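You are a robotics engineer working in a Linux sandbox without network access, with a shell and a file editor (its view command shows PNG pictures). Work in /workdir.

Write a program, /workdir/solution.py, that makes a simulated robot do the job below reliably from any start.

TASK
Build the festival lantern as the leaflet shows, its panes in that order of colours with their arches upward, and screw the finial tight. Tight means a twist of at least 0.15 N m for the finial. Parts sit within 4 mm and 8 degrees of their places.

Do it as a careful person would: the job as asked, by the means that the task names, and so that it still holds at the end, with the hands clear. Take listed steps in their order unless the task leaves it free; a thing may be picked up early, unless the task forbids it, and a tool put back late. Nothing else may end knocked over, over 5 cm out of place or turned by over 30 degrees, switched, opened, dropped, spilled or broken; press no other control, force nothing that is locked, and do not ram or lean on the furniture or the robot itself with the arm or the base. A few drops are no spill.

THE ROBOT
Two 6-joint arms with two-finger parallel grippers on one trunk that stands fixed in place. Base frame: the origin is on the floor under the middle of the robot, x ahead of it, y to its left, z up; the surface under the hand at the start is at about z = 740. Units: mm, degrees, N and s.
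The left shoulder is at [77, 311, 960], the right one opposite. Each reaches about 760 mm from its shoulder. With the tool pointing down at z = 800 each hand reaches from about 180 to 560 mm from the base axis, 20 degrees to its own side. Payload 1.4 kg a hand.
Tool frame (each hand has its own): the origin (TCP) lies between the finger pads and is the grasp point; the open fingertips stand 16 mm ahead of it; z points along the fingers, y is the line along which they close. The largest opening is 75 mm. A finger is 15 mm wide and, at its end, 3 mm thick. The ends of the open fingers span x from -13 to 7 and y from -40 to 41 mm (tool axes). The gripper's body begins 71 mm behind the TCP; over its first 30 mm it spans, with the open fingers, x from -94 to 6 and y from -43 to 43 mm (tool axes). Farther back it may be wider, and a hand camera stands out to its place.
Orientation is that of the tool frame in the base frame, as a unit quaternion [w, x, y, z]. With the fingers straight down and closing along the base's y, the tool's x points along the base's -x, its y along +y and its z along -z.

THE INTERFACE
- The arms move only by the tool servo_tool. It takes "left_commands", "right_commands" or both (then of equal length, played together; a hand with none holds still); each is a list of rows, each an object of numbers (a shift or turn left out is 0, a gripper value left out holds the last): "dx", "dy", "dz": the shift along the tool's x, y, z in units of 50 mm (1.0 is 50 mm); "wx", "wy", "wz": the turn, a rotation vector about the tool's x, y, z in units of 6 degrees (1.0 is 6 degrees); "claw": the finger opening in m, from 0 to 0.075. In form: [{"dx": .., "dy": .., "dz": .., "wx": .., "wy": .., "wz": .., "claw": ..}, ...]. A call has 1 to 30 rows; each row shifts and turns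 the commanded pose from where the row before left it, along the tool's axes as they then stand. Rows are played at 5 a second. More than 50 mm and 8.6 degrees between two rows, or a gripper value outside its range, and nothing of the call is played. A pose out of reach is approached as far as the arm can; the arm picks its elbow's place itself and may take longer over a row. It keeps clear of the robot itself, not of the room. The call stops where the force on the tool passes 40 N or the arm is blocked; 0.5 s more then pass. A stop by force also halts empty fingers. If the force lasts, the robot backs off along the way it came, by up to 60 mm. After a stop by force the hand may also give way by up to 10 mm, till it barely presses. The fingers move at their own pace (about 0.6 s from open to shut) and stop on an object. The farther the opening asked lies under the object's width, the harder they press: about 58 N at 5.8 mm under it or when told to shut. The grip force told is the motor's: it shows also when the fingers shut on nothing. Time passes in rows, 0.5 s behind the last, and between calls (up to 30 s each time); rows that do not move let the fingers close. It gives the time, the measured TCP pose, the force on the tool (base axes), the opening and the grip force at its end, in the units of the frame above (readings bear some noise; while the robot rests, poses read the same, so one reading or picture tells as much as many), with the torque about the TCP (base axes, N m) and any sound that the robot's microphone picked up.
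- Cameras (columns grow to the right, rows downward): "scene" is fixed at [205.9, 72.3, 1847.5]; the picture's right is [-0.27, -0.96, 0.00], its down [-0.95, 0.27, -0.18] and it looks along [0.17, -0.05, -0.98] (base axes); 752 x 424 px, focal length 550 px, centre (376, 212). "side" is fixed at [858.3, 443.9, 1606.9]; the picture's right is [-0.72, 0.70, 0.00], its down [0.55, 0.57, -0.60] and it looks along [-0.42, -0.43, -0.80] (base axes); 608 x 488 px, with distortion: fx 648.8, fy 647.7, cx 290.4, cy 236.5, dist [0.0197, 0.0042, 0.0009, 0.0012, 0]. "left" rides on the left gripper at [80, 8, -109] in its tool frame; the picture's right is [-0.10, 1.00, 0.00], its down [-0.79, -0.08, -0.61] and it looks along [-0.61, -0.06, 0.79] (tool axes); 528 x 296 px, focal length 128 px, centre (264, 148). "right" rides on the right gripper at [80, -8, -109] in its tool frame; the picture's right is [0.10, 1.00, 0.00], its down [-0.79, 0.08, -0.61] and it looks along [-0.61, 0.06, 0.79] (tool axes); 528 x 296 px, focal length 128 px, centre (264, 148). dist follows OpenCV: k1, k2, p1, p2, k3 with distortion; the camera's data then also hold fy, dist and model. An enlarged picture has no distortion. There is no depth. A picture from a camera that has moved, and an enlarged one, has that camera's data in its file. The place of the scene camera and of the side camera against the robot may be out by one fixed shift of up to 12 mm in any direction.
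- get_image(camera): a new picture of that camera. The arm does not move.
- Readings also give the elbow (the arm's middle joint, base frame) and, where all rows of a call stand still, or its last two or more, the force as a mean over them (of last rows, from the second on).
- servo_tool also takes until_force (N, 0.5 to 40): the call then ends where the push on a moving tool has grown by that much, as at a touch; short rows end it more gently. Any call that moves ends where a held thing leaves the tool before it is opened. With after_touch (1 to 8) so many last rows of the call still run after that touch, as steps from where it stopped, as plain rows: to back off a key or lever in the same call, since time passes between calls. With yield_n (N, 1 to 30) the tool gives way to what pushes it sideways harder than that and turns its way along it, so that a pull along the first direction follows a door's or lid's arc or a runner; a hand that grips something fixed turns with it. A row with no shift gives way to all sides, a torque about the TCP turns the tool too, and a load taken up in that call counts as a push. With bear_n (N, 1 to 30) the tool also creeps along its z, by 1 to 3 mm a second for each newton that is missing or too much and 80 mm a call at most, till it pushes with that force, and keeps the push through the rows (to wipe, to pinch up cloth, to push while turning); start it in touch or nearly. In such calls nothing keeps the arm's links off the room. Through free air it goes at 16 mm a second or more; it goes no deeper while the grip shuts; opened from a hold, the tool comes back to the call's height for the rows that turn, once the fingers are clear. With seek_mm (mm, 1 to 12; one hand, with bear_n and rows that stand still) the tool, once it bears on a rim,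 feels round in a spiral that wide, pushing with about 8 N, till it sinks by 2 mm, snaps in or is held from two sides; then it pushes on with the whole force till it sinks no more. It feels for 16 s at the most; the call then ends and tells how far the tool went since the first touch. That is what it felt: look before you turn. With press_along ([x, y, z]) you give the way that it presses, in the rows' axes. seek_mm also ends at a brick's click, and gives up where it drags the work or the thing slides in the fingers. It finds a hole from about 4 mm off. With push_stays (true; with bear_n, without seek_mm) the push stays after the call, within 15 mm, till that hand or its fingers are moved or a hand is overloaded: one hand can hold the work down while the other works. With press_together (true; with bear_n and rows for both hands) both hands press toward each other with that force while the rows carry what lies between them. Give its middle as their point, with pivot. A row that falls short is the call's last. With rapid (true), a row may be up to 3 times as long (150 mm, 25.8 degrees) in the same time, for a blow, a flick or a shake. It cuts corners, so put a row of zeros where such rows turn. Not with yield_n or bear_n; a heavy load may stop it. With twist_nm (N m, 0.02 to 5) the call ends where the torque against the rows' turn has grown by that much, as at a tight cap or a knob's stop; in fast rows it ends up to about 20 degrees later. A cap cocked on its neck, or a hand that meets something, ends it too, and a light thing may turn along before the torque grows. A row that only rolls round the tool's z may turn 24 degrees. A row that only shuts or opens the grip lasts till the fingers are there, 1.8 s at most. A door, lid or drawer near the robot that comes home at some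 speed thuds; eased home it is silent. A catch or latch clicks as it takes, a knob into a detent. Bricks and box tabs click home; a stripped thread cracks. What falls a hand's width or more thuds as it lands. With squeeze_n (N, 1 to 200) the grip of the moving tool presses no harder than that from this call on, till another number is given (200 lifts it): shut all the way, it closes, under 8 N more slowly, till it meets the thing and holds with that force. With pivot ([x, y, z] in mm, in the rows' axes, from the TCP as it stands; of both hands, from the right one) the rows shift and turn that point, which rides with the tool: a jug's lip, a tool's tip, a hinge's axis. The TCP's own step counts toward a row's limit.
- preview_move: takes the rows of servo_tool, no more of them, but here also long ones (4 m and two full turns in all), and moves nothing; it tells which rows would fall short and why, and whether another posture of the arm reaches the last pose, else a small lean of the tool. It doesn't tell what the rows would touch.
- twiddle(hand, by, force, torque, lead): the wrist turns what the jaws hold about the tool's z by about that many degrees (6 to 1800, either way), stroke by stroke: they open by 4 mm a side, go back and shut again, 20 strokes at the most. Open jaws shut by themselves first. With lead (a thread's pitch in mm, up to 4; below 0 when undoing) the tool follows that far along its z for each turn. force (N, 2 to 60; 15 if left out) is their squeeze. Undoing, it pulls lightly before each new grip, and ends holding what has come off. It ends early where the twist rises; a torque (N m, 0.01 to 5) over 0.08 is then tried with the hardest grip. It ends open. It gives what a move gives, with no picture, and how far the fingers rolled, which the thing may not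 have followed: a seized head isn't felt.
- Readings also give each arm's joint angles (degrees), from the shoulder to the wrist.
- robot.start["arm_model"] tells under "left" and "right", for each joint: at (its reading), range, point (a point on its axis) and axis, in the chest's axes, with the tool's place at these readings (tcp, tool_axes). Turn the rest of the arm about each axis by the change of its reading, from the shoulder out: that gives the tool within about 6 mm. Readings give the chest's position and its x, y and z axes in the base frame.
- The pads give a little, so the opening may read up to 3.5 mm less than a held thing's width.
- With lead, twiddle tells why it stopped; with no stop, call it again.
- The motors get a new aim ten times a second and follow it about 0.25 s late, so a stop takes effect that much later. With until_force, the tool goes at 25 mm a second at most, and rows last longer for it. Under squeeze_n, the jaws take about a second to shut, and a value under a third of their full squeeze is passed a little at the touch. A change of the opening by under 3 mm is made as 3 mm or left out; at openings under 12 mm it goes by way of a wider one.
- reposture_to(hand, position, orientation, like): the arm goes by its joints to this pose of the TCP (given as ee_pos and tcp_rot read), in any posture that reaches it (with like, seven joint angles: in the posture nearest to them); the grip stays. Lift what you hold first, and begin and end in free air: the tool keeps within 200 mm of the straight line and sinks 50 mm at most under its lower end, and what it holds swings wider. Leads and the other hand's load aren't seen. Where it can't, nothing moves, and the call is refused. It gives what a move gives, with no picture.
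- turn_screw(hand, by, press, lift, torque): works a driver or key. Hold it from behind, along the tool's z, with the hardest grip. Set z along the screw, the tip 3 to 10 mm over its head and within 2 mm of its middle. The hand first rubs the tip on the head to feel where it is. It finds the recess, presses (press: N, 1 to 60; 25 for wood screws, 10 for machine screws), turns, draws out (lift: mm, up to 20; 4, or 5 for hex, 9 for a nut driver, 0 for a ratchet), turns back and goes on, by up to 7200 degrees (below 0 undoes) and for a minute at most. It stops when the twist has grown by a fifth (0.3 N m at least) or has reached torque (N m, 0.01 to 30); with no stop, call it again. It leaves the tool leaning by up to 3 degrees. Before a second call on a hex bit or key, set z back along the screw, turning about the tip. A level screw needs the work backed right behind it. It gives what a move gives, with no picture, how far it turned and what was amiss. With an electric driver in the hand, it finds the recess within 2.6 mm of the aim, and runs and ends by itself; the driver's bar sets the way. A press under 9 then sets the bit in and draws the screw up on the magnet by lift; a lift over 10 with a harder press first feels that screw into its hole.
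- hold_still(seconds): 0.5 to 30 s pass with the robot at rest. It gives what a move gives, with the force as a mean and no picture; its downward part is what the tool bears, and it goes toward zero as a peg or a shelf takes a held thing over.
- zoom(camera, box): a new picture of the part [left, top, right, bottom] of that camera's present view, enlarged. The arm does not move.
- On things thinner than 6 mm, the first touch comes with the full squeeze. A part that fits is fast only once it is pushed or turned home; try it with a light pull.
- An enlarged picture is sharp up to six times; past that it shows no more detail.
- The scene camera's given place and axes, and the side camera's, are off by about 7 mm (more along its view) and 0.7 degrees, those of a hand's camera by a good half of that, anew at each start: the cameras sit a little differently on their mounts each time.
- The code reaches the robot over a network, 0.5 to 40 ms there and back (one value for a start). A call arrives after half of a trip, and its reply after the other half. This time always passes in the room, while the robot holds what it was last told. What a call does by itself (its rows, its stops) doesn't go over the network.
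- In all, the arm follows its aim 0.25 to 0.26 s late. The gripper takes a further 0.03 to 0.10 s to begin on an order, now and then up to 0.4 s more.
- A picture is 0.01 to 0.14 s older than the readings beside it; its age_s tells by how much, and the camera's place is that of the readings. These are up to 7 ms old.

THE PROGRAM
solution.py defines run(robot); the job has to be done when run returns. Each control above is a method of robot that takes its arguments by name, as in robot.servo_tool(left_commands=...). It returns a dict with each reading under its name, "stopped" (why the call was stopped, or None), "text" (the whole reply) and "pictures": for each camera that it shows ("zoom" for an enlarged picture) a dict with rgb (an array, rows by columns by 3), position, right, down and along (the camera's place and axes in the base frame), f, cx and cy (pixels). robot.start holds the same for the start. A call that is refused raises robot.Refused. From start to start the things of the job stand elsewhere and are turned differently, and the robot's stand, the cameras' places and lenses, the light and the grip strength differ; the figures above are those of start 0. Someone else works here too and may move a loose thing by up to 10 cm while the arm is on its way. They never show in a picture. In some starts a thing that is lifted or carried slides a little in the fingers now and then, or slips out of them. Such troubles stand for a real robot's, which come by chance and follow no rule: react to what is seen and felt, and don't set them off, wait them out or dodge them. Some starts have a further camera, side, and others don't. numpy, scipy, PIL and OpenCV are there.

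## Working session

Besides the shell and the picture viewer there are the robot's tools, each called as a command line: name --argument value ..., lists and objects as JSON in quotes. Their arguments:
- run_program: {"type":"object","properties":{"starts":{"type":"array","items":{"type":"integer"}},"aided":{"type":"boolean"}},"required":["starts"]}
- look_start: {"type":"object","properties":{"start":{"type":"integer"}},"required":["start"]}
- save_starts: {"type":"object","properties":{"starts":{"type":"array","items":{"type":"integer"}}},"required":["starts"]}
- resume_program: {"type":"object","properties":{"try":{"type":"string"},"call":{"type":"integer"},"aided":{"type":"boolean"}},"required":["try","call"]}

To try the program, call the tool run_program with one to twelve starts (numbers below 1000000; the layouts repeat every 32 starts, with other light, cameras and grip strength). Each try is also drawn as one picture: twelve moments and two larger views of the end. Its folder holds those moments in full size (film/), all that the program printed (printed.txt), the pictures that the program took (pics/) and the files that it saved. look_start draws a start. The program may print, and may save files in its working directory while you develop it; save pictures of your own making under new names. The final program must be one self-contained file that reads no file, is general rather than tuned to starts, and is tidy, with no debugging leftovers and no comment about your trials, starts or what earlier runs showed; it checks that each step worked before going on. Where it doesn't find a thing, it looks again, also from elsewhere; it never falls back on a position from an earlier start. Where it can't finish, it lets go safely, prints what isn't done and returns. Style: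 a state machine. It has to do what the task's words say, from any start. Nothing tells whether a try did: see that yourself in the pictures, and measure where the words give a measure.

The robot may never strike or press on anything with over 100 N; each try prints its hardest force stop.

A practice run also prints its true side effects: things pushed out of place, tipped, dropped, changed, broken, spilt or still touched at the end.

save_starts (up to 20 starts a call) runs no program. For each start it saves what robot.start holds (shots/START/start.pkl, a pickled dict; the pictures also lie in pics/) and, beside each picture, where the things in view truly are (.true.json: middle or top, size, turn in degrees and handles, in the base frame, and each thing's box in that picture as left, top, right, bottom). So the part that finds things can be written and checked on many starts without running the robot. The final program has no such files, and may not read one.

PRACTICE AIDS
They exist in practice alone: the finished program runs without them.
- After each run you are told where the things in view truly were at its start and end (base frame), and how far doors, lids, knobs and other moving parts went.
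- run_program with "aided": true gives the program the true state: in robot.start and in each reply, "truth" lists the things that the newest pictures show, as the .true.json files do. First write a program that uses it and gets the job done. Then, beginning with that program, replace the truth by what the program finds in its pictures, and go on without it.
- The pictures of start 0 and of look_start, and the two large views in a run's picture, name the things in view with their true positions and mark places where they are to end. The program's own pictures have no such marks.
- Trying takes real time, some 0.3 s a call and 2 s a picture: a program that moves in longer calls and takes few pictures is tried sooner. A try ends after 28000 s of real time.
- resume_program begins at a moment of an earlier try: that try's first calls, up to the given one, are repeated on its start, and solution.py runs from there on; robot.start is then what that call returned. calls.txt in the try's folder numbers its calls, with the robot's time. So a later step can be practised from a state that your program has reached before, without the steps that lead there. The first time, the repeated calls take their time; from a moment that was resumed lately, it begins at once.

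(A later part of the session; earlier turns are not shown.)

```bash
cd /workdir && sed -n 420,770p src/k_job.py
```

```text
        if grip.scrape:
            arm.glide(shifted(part.world @ hold, -2.5 * UP), 4, False)
        arm.shut(grip.squeeze)
        if not arm.grips(grip.width):
            arm.open(take.opening)
            arm.withdraw(take.back)
            raise Setback(f'the fingers have missed the {part.name}')
        part.T = part.T @ take.offset
        part.attach(arm.tool)
        part.T = part.pinched(part.T, inverse(grip.T))
        arm.load, part.steady, part.perched, part.known = part, False, False, False
        start = arm.tool.T
        for shift in take.way:
            arm.glide(shifted(start, shift), 5, shift is take.way[-1])
        self.watch()
        return State.CARRY

    def carry(self):
        put = self.put = self.restance(self.put, self.put.spot, self.holding())
        self.travel(self.arm, self.arm.joints_for(shifted(put.tool, put.way[-1])))
        if put.spot.parent:
            self.post_witness()
        self.watch()
        return State.FIT

    def fit(self):
        put, mouth = self.put, self.put.spot.mouth
        trial, leans = max(mouth - 4, 0), put.home.any()
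        if put.spot.slot:
            self.steer(put.way[-1], 1.0)
        for _ in range(6):
            aside = next(self.asides) if mouth else 0
            sight = unit((self.part.world - self.arm.eye.body.world)[:3, 3] * [1, 1, 0])
            self.steer(put.way[0] + aside * sight, 0.9 if put.spot.parent or mouth else 3)
            if not mouth:
                break
            if leans:
                self.arm.shut(self.LOOSE_HOLD)
            self.bring(trial * UP + aside * sight, False)
            if self.lift() < (trial + mouth) / 2 + 0.4:
                break
        else:
            self.misfits += 1
            raise Setback(f'the {self.part.name} does not go in')
        if leans:
            self.bring(put.home + 5 * UP, False)
        if self.part.name == 'pillar' and mouth:
            self.bring(-0.7 * UP, False, self.SEAT_PUSH)
        else:
            self.bring(put.home - 1.8 * UP * (put.seat[2, 3] < 50), False)
        if mouth and not leans and self.lift() > 2.8:
            self.misfits += 1
            raise Setback(f'the {self.part.name} does not go home')
        return State.RELEASE

    def straighten(self):
        """Stands a seated pillar upright, for one that is let go leaning rocks and may jump from its socket."""
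        arm, part, seat = self.arm, self.part, self.put.seat[:3, 3]
        for k in range(7):
            held = carry(part.world, 70 * UP)
            part.attach(None)
            part.T = pose(seat, swing_onto(part.T[:3, 2], held - seat) @ part.T[:3, :3])
            self.observe(arm, part.centre, part.radius + 10, {part: part.doubt((0.25, 0.25, 0.15), 2, 0.1, np.zeros(3))}, wobble=2)
            away = unit((seat - arm.eye.body.world[:3, 3]) * [1, 1, 0])
            axis, rotation = unit(part.T[:3, 2] + self.SEEMING_LEAN * away), part.T[:3, :3]
            part.attach(arm.tool)
            if angle_between(axis, UP) < 0.4 + 0.07 * k:
                break
            arm.glide(pose(seat - 0.7 * UP, swing_onto(axis, UP) @ rotation) @ inverse(part.T), 4, False, self.SEAT_PUSH)

    def sway(self):
        """How far the roof stands off the middle of the base."""
        ring = next(part for part in self.room.parts if part.name == 'ring')
        return (ring.world - self.room.base.world)[:3, 3] * [1, 1, 0]

    def unsway(self):
        """Moves the hand till it no longer holds the roof aside, which makes the pillars lean."""
        for _ in range(5):
            if norm(self.sway()) < 1.8:
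                break
            self.arm.glide(shifted(self.arm.tool.T, -self.sway()), 4, False)
            self.watch(2) if self.arm.load else self.watch_roof()

    def release(self):
        arm, part, put = self.arm, self.part, self.put
        if part.name == 'finial' and put.spot is self.step.spot:
            return State.THREAD
        if part.name == 'pillar' and put.spot.mouth:
            self.straighten()
        if put.seat[2, 3] > 50:
            self.unsway()
        arm.load = None
        part.attach(None)
        part.T = put.spot.nearest(part)
        arm.open(put.opening)
        arm.withdraw(put.back)
        return State.CHECK

    def check(self):
        part, spot = self.part, self.put.spot
        self.setbacks += 0.5 * (spot is not self.step.spot)
        if not spot.mouth:
            return State.EXAMINE
        views, match = self.observe(self.arm, part.centre, part.radius + 20, {part: part.doubt((1, 1, 2), 4)}, wobble=3)
        if not (borne_out(part, match, views[1:], self.scene(part)) and spot.holds(part)):
            part.T = spot.world
            self.take_stock(views[0])
            raise Setback(f'the {part.name} does not sit in its place')
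        self.book(spot)
        return State.CHOOSE

    def stroke(self, angles, push=0.0, free=False):
        """Swings the hand through these angles about the lantern's axis, ending with this push."""
        centre = self.room.base.world[:3, 3] * [1, 1, 0] + self.part.world[2, 3] * UP + self.trim
        way = self.arm.joints_for(np.array([spun(angle, centre) @ self.hold for angle in angles]))
        self.arm.follow(list(way), free=free, push=push)
        self.angle = angles[-1]

    def swing(self, goal, push=0.0, free=False):
        self.stroke(np.linspace(self.angle, goal, math.ceil(abs(goal - self.angle) / 6 + 0.01) + 1)[1:], push, free)

    def watch_roof(self):
        """Looks at the finial on its stud, and at how the roof is swayed and twisted. Tells whether the finial shows."""
        finial = self.part
        dome, ring = finial.parent, finial.parent.parent
        finial.T = pose(finial.T[2, 3] * UP)
        parts = {finial: finial.doubt((0.3, 0.3, 0.8), 0.5), dome: dome.doubt((0.4, 0.4, 0.1), 0.1),
                 ring: ring.doubt((1.2, 1.2, 0.1), 0.1, 2.5)}
        return self.observe(self.arm, finial.world[:3, 3] - 15 * UP, 60, parts, wobble=2)[1].shows(finial)

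    def centre_roof(self):
        """Looks, and trims the hand's way so that it does not hold the roof aside."""
        self.watch_roof()
        self.trim = self.trim - 0.6 * self.sway()

    def twist(self):
        """How far the roof is turned against the base."""
        return wrap(heading(self.part.parent.parent.T[:3, 0]), 60)

    def ease(self):
        """Lets the roof come back to the middle and square, takes the push off and opens the fingers."""
        for _ in range(6):
            if self.twist() > -2.5:
                break
            self.swing(self.angle + min(5, -self.twist()), self.arm.push)
            self.centre_roof()
        self.trim = np.zeros(3)
        for _ in range(4):
            self.stroke([self.angle] * math.ceil(self.arm.push / 3 + 1))
            self.centre_roof()
            if norm(self.sway()) < 2.2:
                break
        self.arm.open(STROKE_OPENING)
        self.trim = np.zeros(3)

    def thread(self):
        """Starts the thread, in the grip that has brought the finial."""
        arm, part, dome = self.arm, self.part, self.put.spot.parent
        self.park(self.partner(arm))
        self.hold = pose(rotation=swing_onto(part.world[:3, 2], UP) @ part.world[:3, :3]) @ inverse(part.T)
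        self.angle, self.trim = 0.0, (dome.world - self.room.base.world)[:3, 3] * [1, 1, 0]
        low, high = swing_range(self.room, arm, self.put.seat[:3, 3], self.hold, self.LIGHT_PUSH)
        self.stroke([0, 0], self.LIGHT_PUSH / 2)
        self.swing(np.clip(low + 60, 0, high), self.LIGHT_PUSH / 2)
        self.swing(low, self.LIGHT_PUSH)
        self.stroke([low] * 2)
        return State.TUG

    def tug(self):
        """Tries with a light pull whether the finial has caught the thread, for then the dome comes along."""
        arm, part, dome = self.arm, self.part, self.put.spot.parent
        self.post_witness()
        self.observe(arm, dome.centre, 70, {dome: dome.doubt((2, 2, 0.1), 0.1), part: part.doubt_in_hand(1.5)}, wobble=3)
        start, seated = arm.tool.T, dome.T
        for pull in (5, 9):
            arm.glide(shifted(start, pull * UP), 4, False)
            self.observe(arm, dome.centre, 70, {dome: dome.doubt((1, 1, 3), 1)}, True, 2)
            rise, dome.T = dome.T[2, 3] - seated[2, 3], seated
            if rise > 0.4 * pull:
                break
        else:
            self.hold, self.misfits = None, self.misfits + 1
            raise Setback('the finial has not caught the thread')
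        arm.glide(start, 4, False)
        arm.load, self.heights, self.dragged = None, [], False
        part.attach(dome)
        self.watch_roof()
        self.unsway()
        arm.open(STROKE_OPENING)
        return State.REACH

    def reach(self):
        """Brings the hand that has the longest stroke to the finial."""
        self.step_back()
        arms = [self.arm, self.partner(self.arm)]
        arm, self.hold, *self.ends = best_strokes(self.room, arms, self.part.world[:3, 3], self.FIRM_PUSH)
        self.employ(arm)
        self.park(self.partner(arm))
        self.angle, self.trim = 0.0, np.zeros(3)
        T = pose(self.part.world[:3, 3]) @ self.hold
        self.travel(arm, arm.joints_for(shifted(T, 36 * unit(0.5 * UP - T[:3, 2]))), STROKE_OPENING)
        self.observe(arm, self.part.centre, 60, wobble=3)
        if not self.watch_roof():
            self.part.attach(None)
            raise Setback('the finial is not on its stud')
        arm.glide(pose(self.part.world[:3, 3]) @ self.hold)
        return State.REGRIP

    def step_back(self):
        """Takes the open hand away from the finial."""
        T = self.arm.tool.T
        if norm(T[:3, 3] - self.part.centre) < 30:
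            self.arm.withdraw(32 * unit(0.5 * UP - T[:3, 2]))

    def regrip(self):
        arm, part = self.arm, self.part
        if len(self.heights) > 50:
            return State.GIVE_UP
        self.swing(self.ends[1], free=True)
        for _ in range(4):
            if not self.watch_roof():
                raise Setback('the finial is not to be seen')
            goal = spun(self.angle, part.world[:3, 3]) @ self.hold
            if apart(arm.tool.T, goal)[0] < 1.8:
                break
            arm.glide(goal)
        self.heights.append(part.T[2, 3])
        down = self.dragged and np.mean(self.heights[-2:]) < self.SEATED + 1.5
        stalled = len(self.heights) > 7 and np.mean(self.heights[-7:-4]) - np.mean(self.heights[-3:]) < 0.4
        arm.shut(45 if down or stalled else 25)
        if not arm.grips(self.put.grip.width):
            raise Setback('the fingers have missed the finial')
        return State.TIGHTEN if down or stalled else State.RUN_DOWN

    def run_down(self):
        self.stroke([self.angle] * 2, self.LIGHT_PUSH)
        self.swing(self.ends[0], self.LIGHT_PUSH)
        self.centre_roof()
        self.dragged = self.twist() < -2
        self.ease()
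        return State.REGRIP

    def tighten(self):
        arm, torques = self.arm, [0.0]
        for push in np.linspace(0, self.FIRM_PUSH, 4)[1:]:
            self.stroke([self.angle] * 3, push)
            self.centre_roof()
        while self.angle > self.ends[0] and min(torques[-2:]) < self.TIGHT:
            self.swing(max(self.angle - (12 if torques[-1] < 0.15 else 6), self.ends[0]), self.FIRM_PUSH)
            self.centre_roof()
            torques.append(arm.twist_about(self.part.world[:3, 3]) * (self.twist() < -1.5))
        self.ease()
        if min(torques[-2:]) < self.TIGHT:
            return State.REGRIP
        print(f'The finial is tight: {np.mean(torques[-2:]):.2f} N m.')
        self.step_back()
        self.step.part = self.part
        return State.CHOOSE

    def recover(self):
        arm, part = self.arm, self.part
        if not self.steps:
            return State.SURVEY
        if not arm or not part:
            return State.CHOOSE
        self.room.mishaps.append(arm.tool.T)
        if self.witness and arm.stopped == 'out of reach':
            self.park(self.witness)
        if part.name == 'finial' and part.rides_on(self.room.base):
            arm.follow([arm.joints] * 4, free=False)
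            arm.open(STROKE_OPENING)
            return State.REACH
        if arm.load and not arm.grips(self.put.grip.width, np.inf):
            arm.load = self.hold = None
            part.attach(None)
            self.robot.hold_still(seconds=2)
            seats = [each.seat for each in (self.put, self.take) if norm((part.T - each.seat)[:2, 3]) < 12]
            part.T = seats[0] if seats else part.resting(part.centre, part.T[:3, :3])
            return State.EXAMINE if seats else State.SEARCH
        if not arm.load:
            return State.EXAMINE
        if self.hold is not None:
            return State.TUG
        off = part.world[:3, 3] - self.put.seat[:3, 3]
        if norm(off[:2]) < 10 + norm(self.put.home) and off[2] < self.put.way[-1][2]:
            start = shifted(arm.tool.T, -off[2] * UP)
            with contextlib.suppress(Setback):
                for shift in self.put.way:
                    arm.glide(shifted(start, shift), 5, False)
        if self.put.home.any():
            arm.shut(self.put.grip.squeeze)
        return State.PLAN

    def search(self):
        """Looks for the part all over the table."""
        self.locate(self.part, self.overview())
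        return State.EXAMINE

    def nudge(self):
        """Pushes a part that no hand can take to where one can."""
        part = self.part
        nudge = None if part.steady else Planner(self.room, self.arms, part).best_nudge()
        if not nudge:
            raise Setback(f'no hand can bring the {part.name} to its place')
        arm, start, shift, outcome = nudge
        back = 32 * unit(UP - start[:3, 2])
        self.employ(arm)
        arm.shut(15)
        self.travel(arm, arm.joints_for(shifted(start, back)))
        self.sight(part, 1.5)
        arm.glide(shifted(start, 4 * UP))
        self.observe(arm, part.centre, part.radius + 25)
        arm.glide(start, 4, False)
        arm.glide(shifted(start, shift), 5, False)
        part.T = outcome
        arm.withdraw(back - 5 * unit(shift))
        self.setbacks += 1
        return State.EXAMINE

    def give_up(self):
        """Sets down what the hand holds."""
        arm = self.arm
        if arm and arm.load:
            planner = Planner(self.room, self.arms, self.part)
            put = next(filter(None, (planner.stance(arm, self.holding(), rest) for rest in planner.rests())), None)
            with contextlib.suppress(Setback):
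                if put:
                    self.travel(arm, arm.joints_for(shifted(put.tool, put.way[-1])))
            arm.play([shifted(arm.aim, -10 * k * UP) for k in range(1, 30)], until_force=6)
            arm.load = None
            self.part.attach(None)
        if arm:
            arm.open(min(arm.gap + 14, 75))
            arm.withdraw(30 * unit(UP - arm.tool.T[:3, 2]))
        return State.FINISH

    def finish(self):
        missing = [step.name for step in self.steps if step.part is None] if self.steps else ['the whole lantern']
        print('Not done: ' + ', '.join(missing) if missing else 'The lantern is built.')
        for arm in self.arms:
            self.park(arm)
        return State.END


def run(robot):
    Job(robot).run()
```

```bash
cd /workdir && cat t_far.py && cat ck.py && cat ed.py && cat build.sh && cat devlog.py
```

```text
import sys; sys.path.insert(0,'/workdir')
from ck import *
np.set_printoptions(precision=0,suppress=True,linewidth=200)
def setup_at(o,f='runs/048_start111/ck0792_choose.pkl'):
    j=loadck('/workdir/'+f); d=np.array([o[0]-565,o[1]+30,0.])
    for a in j.arms: a.board=shifted(a.board,d); a.locate()
    room=Room(j.arms[0].board,j.room.leaflet.T); j.room.walls=room.walls; j.room.mishaps=[]
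    return j
def one(o):
    j=setup_at(o); out=[f'--- {o}']
    j.room.parts=[p for p in j.room.parts if p.name not in PANE_COLOURS]
    p=Part('green',PANE_STANDS[0],True); j.room.parts.append(p)
    for len_ in (False,True):
        pl=Planner(j.room,j.arms,p,len_); s=''
        def d(spot):
            h=[x for x in pl.holds(spot) if x.grip.width<10]; r=''
            for a in j.arms:
                m=[x for x in h if x.arm is a]; r+=f'{a.side[0]}{len(m)}'+(f'({m[0].cost:.0f}) ' if m else ' ')
            return r
        s+=' slots: '+'| '.join(f'{heading(st.spot.T[:3,3]):.0f}: {d(st.spot)}' for st in sorted(j.steps,key=lambda st:heading(st.spot.T[:3,3])) if st.spot.slot)
        s+='\n stands: '+'| '.join(f'{T[:2,3]} {d(Spot(T,12))}' for T in PANE_STANDS[:3])
        out.append(s)
    return '\n'.join(out)
if __name__=='__main__':
    from multiprocessing import Pool
    print('\n'.join(Pool(2).map(one,[(565,70),(565,20),(565,-30),(565,-80),(515,-80),(515,-30)])))
from rf import *
import io,zlib
def _pset(s, d): Part.__init__(s, d['name']); s.__dict__.update(d)
Part.__setstate__=_pset
def loadck(f):
    u=type('U',(pickle.Unpickler,),dict(persistent_load=lambda s,p:None if p=='ROBOT' else globals()[p],find_class=lambda s,m,n: globals()[n] if n in globals() and m in('solution','__main__') else pickle.Unpickler.find_class(s,m,n)))(io.BytesIO(zlib.decompress(open(f,'rb').read())))
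    return u.load()[0]
def anyck(run): return loadck(sorted(glob.glob(f'/workdir/runs/{run}/ck*'))[1])
def sub(f,a,b,n=1):
    f='/workdir/'+f if '/' in f or f=='devlog.py' else '/workdir/src/'+f
    s=open(f).read(); assert a in s,(f,a); open(f,'w').write(s.replace(a,b,n))
def cut(f,a,b,new):
    f='/workdir/'+f if '/' in f or f=='devlog.py' else '/workdir/src/'+f
    s=open(f).read(); i=s.index(a); j=s.index(b,i) if b else len(s); open(f,'w').write(s[:i]+new+s[j:])
#!/bin/bash
# build.sh [extra files | checkpoint.pkl]: dev build ; build.sh final : final build
cd /workdir
if [ "$1" = final ]; then cat $(ls src/*.py | LC_ALL=C sort) > solution.py; else
cat $(ls src/*.py | LC_ALL=C sort) devlog.py > solution.py
for f in "$@"; do case $f in *.pkl) echo "_CK = '$(base64 -w0 $f)'" >> solution.py;; *) cat $f >> solution.py;; esac; done
fi
python3 -m py_compile solution.py && wc -l solution.py


# ---- development logging
import time as _time, pickle as _pickle, traceback as _tb, os as _os
import builtins as _bi; _print = _bi.print
np.set_printoptions(precision=2, suppress=True, linewidth=220)
_T0 = _time.time(); _LOG = open('log.txt', 'w'); _N = [0, 0.0, 0]; _TRUTH = [None]; _JOB = [None]; _OBS = []; _GF = [{}]; _BUDGET = [2000]
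def log(*a):
    print(f'[{_N[0]:4d} {_N[1]:6.1f}]', *a, file=_LOG, flush=True)
class _Robot:
    def __init__(s, r): s.r = r; s.start = r.start; s.Refused = r.Refused
    def __getattr__(s, n):
        def f(**k):
            r = getattr(s.r, n)(**k); _N[0] += 1; _N[1] = r.get('time_s', _N[1])
            if r.get('truth'): _TRUTH[0] = r['truth']
            _GF[0] = {x: r.get(x + '_gripper_force') for x in ('left', 'right')}
            if r.get('stopped'): log('   STOPPED', r['stopped'])
            t = r.get('text', '')
            if 'out of reach' in t: log('   OUTOFREACH', [l[:200] for l in t.split('\n') if 'out of reach' in l])
            for l in t.split('\n'):
                if any(w in l.lower() for w in ('sound', 'click', 'thud', 'crack', 'heard', 'micro')): log('   TEXT', l[:200])
            if n == 'servo_tool' and set(k) - {'left_commands', 'right_commands', 'squeeze_n'} or n in ('twiddle',): log('   REPLY', [l[:200] for l in t.split('\n') if not l.startswith(('left_', 'right_', 'chest', 'time_s'))])
            return r
        return f
def _overlay(view, scene, match):
    im = view.rgb[:, :, ::-1].copy()
    for e in match.edges:
        if e.view is view:
            for p, w, m in zip(view.project(carry(e.body.world, e.local)), e.weight, e.misses()):
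                q = np.round(p).astype(int)
                if 0 <= q[0] < im.shape[1] and 0 <= q[1] < im.shape[0]: im[q[1], q[0]] = (0, 255, 0) if w > .3 and abs(m) < 1.5 else (0, 0, 255)
    return im
def _pdesc(p):
    T = p.world; s = f'{p.name} {T[:3, 3]} ax{np.degrees(T[:2, 2])}'
    if p.parent: s += f' inhand {to_step(p.T @ _JOB[0].take.grip.T)}' if False else ''
    t = _TRUTH[0]
    if t and _JOB[0].O is not None:
        t = t['things'] if isinstance(t, dict) else t
        c = carry(T, (p.skin.min(0) + p.skin.max(0)) / 2); k = 'pane' if p.name in PANE_COLOURS else p.name
        t = [x for x in t if k in x['name'].split()[-1]]
        if t:
            x = min(t, key=lambda x: norm(x['centre'] - _JOB[0].O - c)); s += f' | est-true {c - (x["centre"] - _JOB[0].O)} tilt {x["tilt"]}'
    return s
_observe = Job.observe
def _obs(self, arm, focus, radius, parts=None, *a, **k):
    T0 = arm.tool.T.copy(); P0 = {p: p.T.copy() for p in parts or {}}; t = _time.process_time()
    views, m = _observe(self, arm, focus, radius, parts, *a, **k); _N[2] += 1
    log(f' obs{_N[2]} {arm.side[0]} tcp {arm.tool.T[:3, 3]} d {to_step(inverse(T0) @ arm.tool.T)} sup {m.support()[0]:.0f}/{m.support()[1]:.2f} {_time.process_time() - t:.1f}s')
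    for p in P0: log(f'      {_pdesc(p)} moved {to_step(inverse(P0[p]) @ p.T)} sup {m.support(p)[0]:.0f}/{m.support(p)[1]:.2f}')
    cv2.imwrite(f'o{_N[2]:03d}.jpg', np.hstack([_overlay(v, None, m) for v in views]), [1, 90, cv2.IMWRITE_JPEG_SAMPLING_FACTOR, cv2.IMWRITE_JPEG_SAMPLING_FACTOR_444])
    _OBS.append(dict(n=_N[2], call=_N[0], side=arm.side, tool=arm.tool.T, read=arm.read, gap=arm.gap, mount=arm.eye.body.T, bal=views[0].balance, free=[self.room.parts.index(p) for p in P0 if p in self.room.parts],
                     parts=[(p.name, p.world, p.steady, p.parent is not None) for p in self.room.parts], cams=[(v.f, v.centre) for v in views], camT=[v.camera.world for v in views], bals=[v.balance for v in views], base=self.room.base.T, leaf=self.room.leaflet.T, truth=_TRUTH[0]))
    return views, m
Job.observe = _obs
_play = Arm.play
def _pl(self, readings, claw=None, **o):
    r = _play(self, readings, claw, **o); e = self.foot[:3, :3] @ (self.read[:3, 3] - readings[-1][:3, 3])
    log(f'   play {self.side[0]} n{len(readings)} claw {claw} {o or ""} tcp {self.tool.T[:3, 3]} err {e} {apart(self.read, readings[-1])[1]:.2f} F {self.force} M {self.torque} gap {self.gap} g{_GF[0].get(self.side)}')
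    return r
Arm.play = _pl
def _sdesc(s):
    if s is None: return 'None'
    T = s.tool; q = s.arm.joints_for(T); return f'{s.arm.side[0]} at {s.seat[:3, 3].round()} tilt{angle_between(T[:3, 2], -UP):.0f} w{s.grip.width} c{s.cost:.1f} q{q.round()}'
_wr = Job.watch_roof
def _wroof(self):
    r = _wr(self); t = _TRUTH[0]; a = self.arm; s = ''
    if t:
        t = t['things'] if isinstance(t, dict) else t; d = {x['name'].split()[-1]: x for x in t}
        s = ' '.join(f"{k[0]} {(np.array(d[k]['centre']) - self.O)[:2]} y{d[k]['yaw']:.0f}" for k in ('dome', 'ring') if k in d)
    fz, mz = a.force[2], a.twist_about(self.part.world[:3, 3])
    log(f'ROOF a{self.angle:.0f} h{self.part.T[2, 3]:.1f} sway {self.sway()[:2].round(1)} tw {self.twist():.1f} push {a.push:.0f} Fz {fz:.1f} Mz {mz:.2f} raw {a.torque[2]:.2f} trim {self.trim[:2].round(1)} hand{to_step(inverse(spun(self.angle, self.part.world[:3, 3]) @ self.hold) @ a.tool.T).round(0)}', s)
    return r
Job.watch_roof = _wroof
def _outline(view, part, scene):
    im = view.rgb[:, :, ::-1].copy(); loc, d = view.outline(part, 4); P = carry(part.world, loc); px = view.project(P); i = np.flatnonzero(view.inside(px))
    if len(i):
        al = unit(view.project(P[i] + .01 * d[i] @ part.world[:3, :3].T) - px[i]); n = al[:, ::-1] * [1, -1]
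        dep = view.cast([part], np.r_[px[i] - .004 * n, px[i] + .004 * n])[0]
        for p in px[i][np.abs(dep.reshape(2, -1).min(0) - np.linalg.norm(P[i] - view.camera.world[:3, 3], axis=1)) < 1.2]: im[int(p[1] + .5), int(p[0] + .5)] = (0, 255, 0)
    return im
def _finder(name):
    f = globals()[name]
    def g(views, part, others, *a, **k):
        t = _time.process_time(); T0 = part.world; r = f(views, part, others, *a, **k)
        log('  FIND', name, r, _pdesc(part), f'z{part.world[2, 2]:.2f} perched {part.perched} moved {norm(carry(part.world - T0, part.middle)):.1f}', f'{_time.process_time() - t:.0f}s')
        _OBS.append(dict(n=-1, find=name, call=_N[0], side='', ok=r, T0=T0, T=part.world, name=part.name, camT=[v.camera.world for v in views], cams=[(v.f, v.centre) for v in views], bals=[v.balance for v in views], truth=_TRUTH[0],
                         base=_JOB[0].room.base.T, leaf=_JOB[0].room.leaflet.T, parts=[(p.name, p.world) for p in _JOB[0].room.parts if p is not part]))
        vs = sorted(views, key=lambda v: np.abs(v.project(part.centre) / v.size - .5).max())[:2]
        if vs and len({v.rgb.shape for v in vs}) == 1: cv2.imwrite(f'f{_N[0]:04d}_{name[5:]}_{part.name}.jpg', np.hstack([_outline(v, part, others) for v in vs]), [1, 90, cv2.IMWRITE_JPEG_SAMPLING_FACTOR, cv2.IMWRITE_JPEG_SAMPLING_FACTOR_444])
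        return r
    globals()[name] = g
for _n in ('find_part', 'find_near', 'find_in_hand'): _finder(_n)
_ts = Job.take_stock
def _tsl(self, view):
    n = len(self.doubtful); _ts(self, view)
    if len(self.doubtful) > n: log('  DOUBTFUL', [_pdesc(p) for p in self.doubtful[n:]])
Job.take_stock = _tsl
import io as _io, zlib as _zlib, base64 as _b64
View.__getstate__ = lambda s: {k: v for k, v in s.__dict__.items() if k not in ('rgb', 'smooth')}
def _vcopy(s):
    v = object.__new__(View); v.__dict__.update(s.__dict__); return v
View.__copy__ = _vcopy
Part.__getstate__ = lambda s: {k: v for k, v in s.__dict__.items() if k not in ('skin', 'solids')}
def _pset(s, d): Part.__init__(s, d['name']); s.__dict__.update(d)
Part.__setstate__ = _pset
class _P(_pickle.Pickler):
    def persistent_id(s, o):
        if isinstance(o, _Robot): return 'ROBOT'
        if isinstance(o, type) and globals().get(o.__name__) is o: return o.__name__
def _save(job, f, name):
    b = _io.BytesIO(); _P(b).dump((job, name, _N[:])); open(f, 'wb').write(_zlib.compress(b.getvalue()))
def _load(data, robot):
    u = type('U', (_pickle.Unpickler,), dict(persistent_load=lambda s, p: robot if p == 'ROBOT' else globals()[p]))(_io.BytesIO(_zlib.decompress(data)))
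    return u.load()
def _wrap(name):
    f = getattr(Job, name)
    def g(self, *a):
        log('STATE', name, self.step.name if self.step else '', f'sb{self.setbacks}', f'rt{_time.time() - _T0:.0f}')
        if name in ('choose', 'thread', 'reach', 'tighten', 'recover', 'fit', 'fetch', 'examine', 'nudge', 'search') and self.steps: _save(self, f'ck{_N[0]:04d}_{name}.pkl', name)
        try: r = f(self, *a)
        except Setback as e: log('SETBACK', name, e); raise
        except Exception as e: log('SETBACK CRASH', _tb.format_exc()); raise Setback('crash')
        if _N[0] > _BUDGET[0] and name not in ('give_up', 'finish'): log('BUDGET'); return State.END
        if name == 'survey': log(self.arms[0].board[:3, 3], [(p.name, p.T[:3, 3].round().tolist()) for p in self.room.parts[6:]])
        if name == 'plan' and r in (State.FETCH, State.CARRY): log('   take', _sdesc(self.take), '| put', _sdesc(self.put))
        return r
    setattr(Job, name, g)
for _n in [s.name.lower() for s in State]:
    if hasattr(Job, _n): _wrap(_n)
def run(robot):
    if '_CK' in globals() and robot.start.get('time_s', 0) > 1:
        job, name, n = _load(_b64.b64decode(_CK), _Robot(robot)); _JOB[0] = job; _N[:] = n; first = State[name.upper()]
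        for a in job.arms:
            st = a.stopped; a.note(robot.start) if a.side + '_ee_pos' in robot.start else None
            if apart(a.aim, a.read)[0] > 12: a.aim = a.read; job.witness = None; log('DIVERGED', a.side)
    else:
        job = _JOB[0] = Job(_Robot(robot)); job.O = None; t = robot.start.get('truth'); first = State.SURVEY
        if t:
            t = t['things'] if isinstance(t, dict) else t
            p = np.array([x['centre'] for x in t if 'pillar' in x['name']]); job.O = np.array([p[:, 0].min() + 100, p[:, 1].max() - 200, 749])
    try: experiment(job) if 'experiment' in globals() else job.run(first)
    except Exception: log(_tb.format_exc()); print(_tb.format_exc()[-300:])
    log('END cpu', _time.process_time()); _pickle.dump(_OBS, open('obs.pkl', 'wb'))
def print(*a, **k):
    if 'file' in k: return _print(*a, **k)
    log('PRINT', *a)
    if not str(a[0]).startswith('Setback'): _print(*a)
```

```bash
cd /workdir && export OMP_NUM_THREADS=1 OPENBLAS_NUM_THREADS=1 && time python3 t_far.py 2>&1 | cut -c1-220; cat dev.py | head -30; grep -E "STATE plan|take |SETBACK" runs/048_start111/log.txt | cut -c1-220 | tail -40
```

```text
--- (565, 70)
 slots: -120: l9(6) r0 | -60: l8(21) r5(10) | 0: l6(25) r0 | 60: l9(6) r0 | 120: l10(7) r5(16) | 180: l10(8) r5(13) 
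 stands: [-100.  272.] l16(2) r0 | [-100.  352.] l16(3) r0 | [-25. 272.] l15(5) r0 
 slots: -120: l10(6) r1(68) | -60: l9(21) r5(10) | 0: l8(25) r0 | 60: l10(6) r0 | 120: l11(7) r6(16) | 180: l11(8) r6(13) 
 stands: [-100.  272.] l16(2) r0 | [-100.  352.] l16(3) r0 | [-25. 272.] l15(5) r0 
--- (565, 20)
 slots: -120: l8(7) r6(10) | -60: l4(27) r6(8) | 0: l3(33) r1(34) | 60: l8(7) r0 | 120: l8(8) r7(8) | 180: l8(8) r7(9) 
 stands: [-100.  272.] l16(2) r0 | [-100.  352.] l16(2) r0 | [-25. 272.] l9(5) r0 
 slots: -120: l9(7) r7(10) | -60: l5(27) r7(8) | 0: l4(33) r3(34) | 60: l9(7) r0 | 120: l10(8) r8(8) | 180: l10(8) r9(9) 
 stands: [-100.  272.] l16(2) r0 | [-100.  352.] l16(2) r0 | [-25. 272.] l11(5) r0 
--- (565, -30)
 slots: -120: l6(9) r9(7) | -60: l0 r8(6) | 0: l0 r6(25) | 60: l6(8) r6(24) | 120: l5(13) r8(6) | 180: l6(10) r9(7) 
 stands: [-100.  272.] l16(2) r0 | [-100.  352.] l15(2) r0 | [-25. 272.] l16(5) r0 
 slots: -120: l7(9) r11(7) | -60: l0 r9(6) | 0: l0 r7(25) | 60: l7(8) r8(24) | 120: l6(13) r9(6) | 180: l7(10) r12(7) 
 stands: [-100.  272.] l16(2) r0 | [-100.  352.] l15(2) r0 | [-25. 272.] l16(5) r0 
--- (565, -80)
 slots: -120: l3(14) r10(6) | -60: l0 r10(6) | 0: l0 r9(23) | 60: l3(14) r10(20) | 120: l0 r9(6) | 180: l3(19) r11(6) 
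 stands: [-100.  272.] l16(2) r1(5) | [-100.  352.] l16(2) r0 | [-25. 272.] l16(5) r0 
 slots: -120: l5(14) r11(6) | -60: l0 r10(6) | 0: l0 r10(23) | 60: l5(14) r11(20) | 120: l0 r11(6) | 180: l4(19) r13(6) 
 stands: [-100.  272.] l16(2) r2(5) | [-100.  352.] l16(2) r0 | [-25. 272.] l16(5) r0 
--- (515, -80)
 slots: -120: l7(8) r12(4) | -60: l0 r10(5) | 0: l4(27) r12(18) | 60: l7(7) r11(11) | 120: l4(15) r10(4) | 180: l8(8) r12(5) 
 stands: [-100.  272.] l16(2) r4(3) | [-100.  352.] l16(2) r0 | [-25. 272.] l16(3) r0 
 slots: -120: l9(8) r13(4) | -60: l0 r11(5) | 0: l5(27) r13(18) | 60: l8(7) r12(11) | 120: l6(15) r12(4) | 180: l9(8) r13(5) 
 stands: [-100.  272.] l16(2) r6(3) | [-100.  352.] l16(2) r0 | [-25. 272.] l16(3) r0 
--- (515, -30)
 slots: -120: l9(6) r11(5) | -60: l5(26) r10(6) | 0: l8(22) r11(20) | 60: l8(6) r10(20) | 120: l11(7) r10(6) | 180: l10(7) r11(5) 
 stands: [-100.  272.] l16(2) r1(5) | [-100.  352.] l15(2) r0 | [-25. 272.] l16(3) r0 
 slots: -120: l10(6) r12(5) | -60: l6(26) r10(6) | 0: l8(22) r13(20) | 60: l10(6) r12(20) | 120: l12(7) r11(6) | 180: l11(7) r13(5) 
 stands: [-100.  272.] l16(2) r1(5) | [-100.  352.] l15(2) r0 | [-25. 272.] l16(3) r0 
import os, pickle, json, glob, sys, time
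_src=''.join(open(f).read() for f in sorted(glob.glob('/workdir/src/*.py')))
open('/tmp/core.py','w').write(_src)
exec(compile(_src,'/tmp/core.py','exec'))
np.set_printoptions(precision=2, suppress=True, linewidth=200)
ORIGIN={0:(465,-30),1:(465,20),2:(465,-80),3:(565,70),4:(465,-30),5:(465,20),6:(515,20),7:(515,-80),8:(465,-80),9:(415,-30),10:(465,-30),11:(515,20),12:(565,70),13:(465,20),14:(515,-80),15:(565,-30),16:(465,20),17:(515,20),18:(465,20),19:(515,20),20:(465,20),21:(515,-80),22:(515,-30),23:(465,20)}
def origin(n): return np.array([*ORIGIN[n%32],749.])
def q2R(q): return Rotation.from_quat([q[1],q[2],q[3],q[0]]).as_matrix()
def loadpic(f):
    c=json.load(open(f[:-4]+'.json')); c['rgb']=cv2.imread(f)[:,:,::-1].copy(); return c
def cam_pose(c):
    u,_,v=np.linalg.svd(np.array([c['right'],c['down'],c['along']],float).T); return pose(c['position'],u@v)
def overlay(view,scene,scale=2,match=None,spacing=3,only=None):
    im=cv2.resize(view.rgb[:,:,::-1],None,fx=scale,fy=scale,interpolation=cv2.INTER_CUBIC)
    eye=view.camera.world[:3,3]
    for b in only or scene:
        if not b.solids: continue
        loc,d=view.outline(b,spacing); P=carry(b.world,loc); px=view.project(P); i=np.flatnonzero(view.inside(px))
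        if not len(i): continue
        al=unit(view.project(P[i]+.01*d[i]@b.world[:3,:3].T)-px[i]); n=al[:,::-1]*[1,-1]
        dep,_,_=view.cast(scene,np.r_[px[i]-.004*n,px[i]+.004*n]); ok=np.abs(dep.reshape(2,-1).min(0)-np.linalg.norm(P[i]-eye,axis=1))<1.2
        for p in px[i][ok]:
            q=np.round((p+.5)*scale-.5).astype(int); im[q[1]:q[1]+1,q[0]:q[0]+1]=(0,255,0)
    if match:
        for e in match.edges:
            if e.view is view:
                for p,w,m in zip(e.found,e.weight,e.misses()):
                    if w>.3 and abs(m)>1.5: cv2.circle(im,tuple(np.round((p+.5)*scale-.5).astype(int)),1,(0,0,255),-1)
    return im
def sheet(ims,nc,out):
[ 989  866.7] STATE plan pink sb4.0 rt1933
[ 989  866.7]    take l at [-100.  272.   -0.] tilt27 w47 c1.2 q[  8.  27. 110.  18.  94.   7.] | put l at [-100.  352.    0.] tilt30 w47 c1.1 q[ -4.  24. 115.  12.  88.  -4.]
[1021  893.2] STATE plan green sb4.5 rt1980
[1021  893.2]    take l at [-25. 352.   0.] tilt43 w47 c1.1 q[ -4.  32. 110.  -4.  88.  -3.] | put l at [-25. 272.   0.] tilt45 w47 c1.1 q[  8.  31. 113.  -7.  96.   6.]
[1056  919.3] STATE plan pink sb5.0 rt2030
[1056  919.3]    take l at [-100.  352.   -0.] tilt27 w47 c1.1 q[ -4.  26. 111.  17.  89.  -3.] | put l at [-100.  272.    0.] tilt30 w47 c1.1 q[  8.  24. 115.  13.  94.   7.]
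[1094  947.7] STATE plan green sb5.5 rt2081
[1094  947.7]    take l at [-25. 273.   0.] tilt42 w47 c1.2 q[  7.  32. 108.  -2.  95.   6.] | put l at [-25. 352.   0.] tilt45 w47 c1.1 q[ -4.  30. 113.  -8.  88.  -3.]
[1129  974.3] STATE plan pink sb6.0 rt2135
[1129  974.3]    take l at [-100.  272.    0.] tilt29 w47 c1.1 q[  9.  25. 113.  14.  94.   8.] | put l at [-100.  352.    0.] tilt30 w47 c1.1 q[ -4.  24. 116.  12.  88.  -3.]
[1170 1004.6] STATE plan green sb6.5 rt2186
[1170 1004.6]    take l at [-25. 352.   0.] tilt47 w47 c1.0 q[ -4.  29. 117. -12.  87.  -2.] | put l at [-25. 272.   0.] tilt45 w47 c1.1 q[  8.  31. 112.  -7.  96.   6.]
[1214 1035.5] STATE plan pink sb7.0 rt2244
[1214 1035.5]    take l at [-100.  352.   -0.] tilt27 w47 c1.1 q[ -4.  26. 111.  17.  89.  -3.] | put l at [-100.  272.    0.] tilt30 w47 c1.1 q[  8.  24. 114.  13.  94.   8.]
[1252 1064.3] STATE plan green sb7.5 rt2299
[1252 1064.3]    take l at [-25. 272.   0.] tilt44 w47 c1.1 q[  8.  32. 110.  -4.  95.   6.] | put l at [-25. 352.   0.] tilt45 w47 c1.1 q[ -4.  31. 113.  -8.  88.  -3.]
[1308 1101.8] STATE plan pink sb8.0 rt2369
[1308 1101.8]    take l at [-100.  272.   -0.] tilt27 w47 c1.1 q[  8.  27. 110.  18.  94.   8.] | put l at [-100.  352.    0.] tilt30 w47 c1.1 q[ -4.  24. 115.  12.  88.  -3.]
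[1346 1131.0] STATE plan green sb8.5 rt2429
[1346 1131.0]    take l at [-25. 352.   0.] tilt45 w47 c1.1 q[ -4.  31. 113.  -7.  87.  -3.] | put l at [-25. 272.   0.] tilt45 w47 c1.1 q[  8.  31. 112.  -7.  96.   6.]
[1381 1158.5] STATE plan pink sb9.0 rt2484
[1381 1158.5]    take l at [-100.  352.   -0.] tilt31 w47 c1.1 q[ -4.  23. 116.  11.  88.  -4.] | put l at [-100.  272.    0.] tilt30 w47 c1.1 q[  8.  24. 115.  13.  94.   7.]
[1416 1187.0] STATE plan green sb9.5 rt2536
[1416 1187.0]    take l at [-25. 272.   0.] tilt42 w47 c1.2 q[  7.  32. 108.  -2.  95.   6.] | put l at [-25. 352.   0.] tilt45 w47 c1.1 q[ -4.  31. 114.  -8.  88.  -3.]
[1454 1216.1] STATE plan pink sb10.0 rt2592
[1454 1216.1]    take l at [-100.  273.   -0.] tilt31 w47 c1.1 q[  8.  23. 117.  10.  94.   7.] | put l at [-100.  352.    0.] tilt30 w47 c1.1 q[ -4.  24. 115.  12.  88.  -4.]
[1492 1246.7] STATE plan green sb10.5 rt2642
[1492 1246.7]    take l at [-25. 351.   0.] tilt43 w47 c1.1 q[ -4.  31. 111.  -4.  88.  -3.] | put l at [-25. 272.   0.] tilt45 w47 c1.1 q[  7.  31. 113.  -7.  95.   5.]
[1530 1275.9] STATE plan pink sb11.0 rt2697
[1530 1275.9]    take l at [-100.  352.   -0.] tilt31 w47 c1.0 q[ -4.  23. 118.  10.  89.  -3.] | put l at [-100.  272.    0.] tilt30 w47 c1.1 q[  8.  24. 115.  13.  94.   7.]
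[1571 1308.1] STATE plan green sb11.5 rt2745
[1571 1308.1]    take l at [-25. 272.   0.] tilt33 w47 c1.4 q[ 7. 36. 97. 15. 94.  6.] | put l at [-100.  352.    0.] tilt30 w47 c1.3 q[ -4.  24. 116.  12.  88.  -4.]
[1615 1341.7] STATE plan pink sb12.0 rt2807
[1615 1341.7]    take l at [-100.  271.   -0.] tilt46 w47 c1.0 q[ 10.  18. 134. -16.  98.   7.] | put l at [-25. 352.   0.] tilt45 w47 c1.1 q[ -4.  30. 113.  -7.  88.  -3.]
[1658 1373.2] SETBACK fit the pink has slid in the fingers
[1658 1373.2] STATE plan pink sb13.0 rt2868
[1658 1373.2]    take l at [-100.  271.    0.] tilt44 w47 c1.0 q[ 10.  18. 131. -12.  97.   7.] | put l at [-100.  272.    0.] tilt72 w47 c2.4 q[ 11.  30. 155. -75. 101.   4.]
[1662 1377.8] SETBACK carry the pink has slid in the fingers
[1662 1377.8] STATE plan pink sb14.0 rt2879
[1662 1377.8]    take l at [-100.  271.    0.] tilt44 w47 c1.0 q[ 10.  18. 131. -12.  98.   7.] | put l at [-25. 272.   0.] tilt50 w47 c1.0 q[  8.  28. 120. -17.  96.   6.]
real	0m26.661s
user	0m50.119s
sys	0m0.095s
```

```bash
cd /workdir && cat src/h_arm.py
```

```text
# ---------------------------------------------------------------------------- cameras and arms

class Setback(Exception):
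    """A step has not worked out."""


class Eye:
    """One of the robot's cameras."""

    def __init__(self, robot, name):
        picture = robot.start['pictures'][name]
        axes = squared(np.c_[picture['right'], picture['down'], picture['along']])
        self.robot, self.name, self.body = robot, name, Body(name, T=pose(picture['position'], axes))
        self.balances = []
        self.wide = self.view(picture)

    def view(self, picture, wide=True):
        balance = mat_colour(picture['rgb']) if wide else None
        if balance is not None:
            self.balances.append(balance)
        return View(picture, self.body, np.median(self.balances, 0) if self.balances else USUAL_MAT)

    def look(self):
        self.wide = self.view(self.robot.get_image(camera=self.name)['pictures'][self.name])
        return self.wide

    def zoom(self, point, radius):
        """An enlarged view of what lies within a radius of a point."""
        size = self.wide.size
        far = max(carry(inverse(self.body.world), point)[2], 30.0)
        half = size * np.clip(radius * self.wide.f / far / size[1], 1 / 12, 0.49)
        middle = np.clip(self.wide.project(point) + 0.5, half, size - half)
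        reply = self.robot.zoom(camera=self.name, box=[float(each) for each in np.r_[middle - half, middle + half]])
        return self.view(reply['pictures']['zoom'], wide=False)


def match_fingertips(view, hand):
    """Moves a hand's camera till the fingertips fit its view, against the table or the mat. Tells whether they do."""
    camera, tips = view.camera, Body('fingertips', hand.solids[2::3], parent=hand)
    given, outcomes = camera.T, [(0.6, camera.T)]
    for material in ('backdrop', 'mat'):
        camera.T = given
        scene = [hand, Body('backdrop', [Hull(box((-900, -900, 100), (900, 900, 110)), material)], parent=hand)]
        match = Match([view], scene, {camera: [3.5, 3.5, 3.5, 0.35, 0.35, 0.35]}, [36, 24, 16, 10, 6, 4], [tips], 3.0)
        outcomes.append((match.support()[1], camera.T))
    camera.T = max(outcomes, key=lambda outcome: outcome[0])[1]
    return camera.T is not given


class Arm:
    """An arm: where its hand truly is, and how to send it somewhere.

    The readings miss some faults: offsets of the joints, their sag under weight, play in the wrist, and the
    true places of the arm's foot and of its fingers. Each look through the hand's camera tells more about them.
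    """

    FAULTS = np.r_[0.4, 0.45, 0.1, 2.2, 1.5, 1.6, 0.05, 0.05, 0.35, 0.9, 0.35, 0.05,
                   16, 12, 16, 0.4, 1.0, 0.7, 0.5, 0.5, 0.5, 0.2, 0.2, 0.2]
    DRIFT = np.r_[0.05, 0.03, 0.03, 0.08, 0.08, 0.08, np.zeros(6), 0.25, 0.25, 0.25, np.zeros(9)]
    PLAY = 11   # the fault that is the first joint's play
    FRICTION = np.r_[0.03, 0.12, 0.06, 0.10, 0.10, 0.10]     # how far each motor trails its aim
    SOFTNESS = np.r_[0.17, 0.17, 0.12, 4.2, 4.2, 6.0]        # and how much farther for each N m
    ROW = ('dx', 'dy', 'dz', 'wx', 'wy', 'wz')

    def __init__(self, robot, side):
        start = robot.start
        self.robot, self.side, self.outward = robot, side, 1 if side == 'left' else -1
        chest = pose(start['chest position'], squared(np.transpose(start['chest axes'])))
        self.linkage = Linkage(start['arm_model'][side], chest)
        self.tool, self.load, self.ready = Body('hand', T=self.reading_in(start)), None, False
        self.eye = Eye(robot, side)
        self.eye.body.attach(self.tool)
        self.eye.body.solids = CAMERA_SOLIDS
        self.board, self.faults, self.spread = np.eye(4), np.zeros(len(self.FAULTS)), np.diag(self.FAULTS ** 2)
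        self.faults[self.PLAY] = 0.12
        self.sense, self.sag = np.zeros(6), np.zeros(6)     # which way each joint last went; how far it rests off its aim
        self.push, self.rub = 0.0, 4.0      # how hard the fingers are to press downward; the force that friction feigns
        self.note(start)
        self.aim = self.read

    def find_fingertips(self):
        """Finds where the hand's camera sits, from the fingertips in its picture. Tells whether they show well."""
        self.eye.look()
        view = self.eye.zoom(carry(self.tool.T, [-10, 0, 0]), 42)
        self.ready = match_fingertips(view, self.tool)
        return self.ready

    # where the hand is

    def reading_in(self, reply):
        return pose(reply[self.side + '_ee_pos'], Rotation.from_quat(np.roll(reply[self.side + '_tcp_rot'], -1)).as_matrix())

    def note(self, reply):
        self.read, self.stopped = self.reading_in(reply), reply.get('stopped')
        if f'{self.side} hand out of reach' in reply.get('text', ''):
            self.stopped = self.stopped or 'out of reach'
        self.gap = reply[self.side + '_finger_gap']
        self.force, self.torque = np.array(reply[self.side + '_ft_force']), np.array(reply[self.side + '_torque'])
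        self.tool.solids = hand_solids(round(self.gap))
        self.locate()

    def locate(self):
        root = pose(self.linkage.root)
        self.foot = inverse(self.board) @ root @ from_step(self.faults[12:18]) @ inverse(root)
        self.fingers = from_step(self.faults[18:])
        self.joints = self.linkage.solve(self.read, clip=True)
        self.joints = self.joints + self.give(self.joints) @ self.faults[:12]
        self.tool.T = self.pose_at(self.joints)

    def levers(self, joints):
        """The levers on each joint of weights at the upper arm, the forearm, the wrist, the gripper and the pads."""
        T, points, axes = self.linkage.chain(joints)
        middles = np.r_[(points[1:3] + points[2:4]) / 2, points[4:5], carry(T, [[-44, 0, -100], PADS[:3, 3]])]
        levers = (np.cross(UP, middles - points[:, None]) * axes[:, None]).sum(-1)
        return levers * (np.arange(6)[:, None] <= [1, 2, 3, 5, 5])

    def give(self, joints):
        """How far the joints stand from their readings for one unit of each of their faults."""
        load = self.levers(joints) @ [1.0, 1.0, 0.6, 0.9, -self.push / 9.81] / 100
        return np.c_[np.eye(6), np.diag(load)[:, 1:5], np.diag(np.tanh(10 * load))[:, 3], -np.diag(self.sense)[:, 0]]

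    def lead(self, joints, push):
        """How far the motors' aims must lie beyond these joint angles for the fingers to press downward so hard."""
        return self.SOFTNESS * self.levers(joints)[:, -1] * push / 1000

    def twist_about(self, point):
        """The torque on the hand about the upright through a point."""
        return self.torque[2] + np.cross(self.tool.T[:3, 3] - point, self.force)[2] / 1000

    def pose_at(self, joints):
        return self.foot @ self.linkage.chain(joints)[0] @ self.fingers

    def joints_for(self, T):
        return self.linkage.solve(inverse(self.foot) @ T @ inverse(self.fingers))

    def margin(self, joints):
        return self.linkage.margin(joints - self.faults[:6])

    def bones(self, joints):
        """The tool's pose at these joint angles, and points along the middle of the forearm and the wrist."""
        T, points, _ = self.linkage.chain(joints)
        T = self.foot @ T @ self.fingers
        elbow, wrist, hinge = carry(self.foot, points[2:5])
        crossing = carry(T, self.linkage.crossing)
        return T, np.r_[np.linspace(elbow, wrist, 8)[3:], np.linspace(wrist, crossing, 3)[1:],
                        np.linspace(crossing, crossing + 75 * unit(hinge - crossing), 3)[1:]]

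    def distance(self, way, other):
        """How near to the other arm this one comes along a way, from middle to middle."""
        def points(arm, joints):
            T, links = arm.bones(joints)
            return np.r_[links, carry(T, [(0, 0, 0), (-70, 0, -80), (-20, 0, -80), (-45, 0, -160), (80, 0, -120)])]

        theirs = points(other, other.joints)
        return min(np.linalg.norm(points(self, joints)[:, None] - theirs, axis=2).min() for joints in way)

    def reading_for(self, joints):
        """What the joints read when they stand at these angles."""
        nearly = joints - self.give(joints) @ self.faults[:12]
        return joints - self.give(nearly) @ self.faults[:12]

    def effects(self):
        """How the hand's pose, in its own frame, depends on the faults."""
        T, points, axes = self.linkage.chain(self.joints)
        points, axes = np.r_[points, [self.linkage.root] * 3], np.r_[axes, np.eye(3)]
        turns = np.c_[np.radians(np.cross(axes, T[:3, 3] - points)) @ T[:3, :3], axes @ T[:3, :3]].T
        return np.c_[turns[:, :6] @ self.give(self.joints), np.r_[T[:3, :3].T, np.zeros((3, 3))], turns[:, 6:], np.eye(6)]

    def doubt(self, wobble=1.0):
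        """The covariance of the hand's pose before a look."""
        self.spread = self.spread + np.diag((wobble * self.DRIFT) ** 2)
        return self.effects() @ self.spread @ self.effects().T

    def learn(self, seen, doubt):
        """Takes in the pose of the hand that a look has shown, and its covariance."""
        effects = self.effects()
        before = effects @ self.spread @ effects.T
        gain = self.spread @ effects.T @ np.linalg.inv(before)
        for _ in range(2):
            self.locate()
            self.faults = self.faults + gain @ to_step(inverse(self.tool.T) @ seen)
        self.spread = self.spread - gain @ (before - doubt) @ gain.T
        self.locate()

    # moving it

    def play(self, readings, claw=None, **options):
        """Aims the tool at one pose after another, a row each if it is near. Tells whether all rows were played."""
        aims = [self.aim]
        for goal in readings:
            start, (far, angle) = aims[-1], apart(aims[-1], goal)
            count = math.ceil(max(far / 48, angle / 8.3, 0.1))
            aims += [between(start, goal, (k + 1) / count) for k in range(count)]
        steps = [to_step(inverse(a) @ b) / [50, 50, 50, 6, 6, 6] for a, b in zip(aims, aims[1:])]
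        rows = [dict(zip(self.ROW, map(float, step))) for step in steps]
        if claw is not None:
            rows[max(len(rows) - 6, 0)]['claw'] = float(np.clip(claw, 0, 75)) / 1000
        for first in range(0, len(rows), 30):
            self.note(self.robot.servo_tool(**{self.side + '_commands': rows[first:first + 30]}, **options))
            if self.stopped:
                self.resume()
                return False
            self.aim = aims[min(first + 30, len(rows))]
        return True

    def resume(self):
        """Takes up the aim anew after a stop, once the hand has come to rest."""
        stopped = self.stopped
        self.note(self.robot.servo_tool(**{self.side + '_commands': [dict.fromkeys(self.ROW, 0.0)] * 3}))
        self.aim, self.push, self.stopped = self.read, 0.0, stopped

    def aims_for(self, way, push):
        """The aims that take the joints along a way, with a lead for their friction, their play and the push."""
        aims = []
        for before, joints, self.push in zip([self.joints] + way, way, np.linspace(self.push, push, len(way) + 1)[1:]):
            self.sense = np.clip(self.sense + (joints - before) / 0.08, -1, 1)
            self.sag = self.sag * math.exp(-np.abs(joints - before).max() / 60)
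            lead = self.sense * self.FRICTION + self.sag + self.lead(joints, self.push)
            aims.append(self.linkage.chain(self.reading_for(joints) + lead)[0])
        return aims

    def follow(self, way, claw=None, free=True, push=0.0):
        """Moves by these joint angles, ending with this push; free tells that nothing is touched on the way."""
        start, aims = self.aim, self.aims_for(way, push)
        self.play(aims + aims[-1:] * (3 if push else 1), claw)
        trouble = self.stopped
        if norm(self.force) > (12 + 2 * self.rub if free else push + 25) or 'force' in (trouble or ''):
            trouble = trouble or 'it has touched something'
            reached = int(np.argmin([apart(aim, self.read)[0] for aim in aims]))
            self.play(([start] + aims)[reached::-1][:5] + [([start] + aims)[max(reached - 4, 0)]])
        if trouble:
            raise Setback(f'the {self.side} arm was stopped: {trouble}')
        if free and apart(self.aim, self.read)[0] > 9:  # farther than a free hand trails: the robot has moved the aim
            self.aim, self.sag = pose(self.read[:3, 3], self.aim[:3, :3]), np.zeros(6)
        elif free:
            trail = self.linkage.solve(self.aim, True) - self.linkage.solve(self.read, True)
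            sag = 0.4 * self.sag + 0.6 * (trail - self.sense * self.FRICTION)
            self.sag = sag / max(1.0, np.abs(sag).max() / 3)
            self.rub += 0.2 * (norm(self.force) - self.rub)

    def line(self, end, pace):
        """Joint angles along the straight line to a pose, as far as the arm reaches; and by how much it falls short."""
        far, angle = apart(self.tool.T, end)
        length = max(far, 4.5 * angle, 0.01)
        count = math.ceil(length / pace)
        way = self.joints_for(np.array([between(self.tool.T, end, (k + 1) / count) for k in range(count)]))
        way = way[np.minimum.accumulate(self.margin(way)) >= min(0, self.margin(self.joints) - 2)]
        return list(way), length * (1 - len(way) / count)

    def glide(self, T, pace=8.0, free=True, push=0.0, slack=5.0):
        """Moves straight to a pose. At the edge of the arm's reach it may fall short by the slack."""
        way, shortfall = self.line(T, pace)
        if shortfall > slack:
            raise Setback(f'the {self.side} arm cannot reach there')
        self.follow(way or [self.joints], free=free, push=push)

    def withdraw(self, shift):
        """Takes the open hand away by a shift, or by as much of it as the arm can."""
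        self.glide(shifted(self.tool.T, shift), slack=np.inf)

    def grips(self, width, excess=1.2):
        """Whether the fingers are shut on something of this width, or wider by an excess."""
        return max(0.8, width - 4.5) < self.gap < width + excess

    def open(self, gap):
        self.push = 0.0
        self.play([self.aim] * 3, gap)

    def shut(self, squeeze):
        self.play([self.aim] * 6, 0, squeeze_n=squeeze)
```

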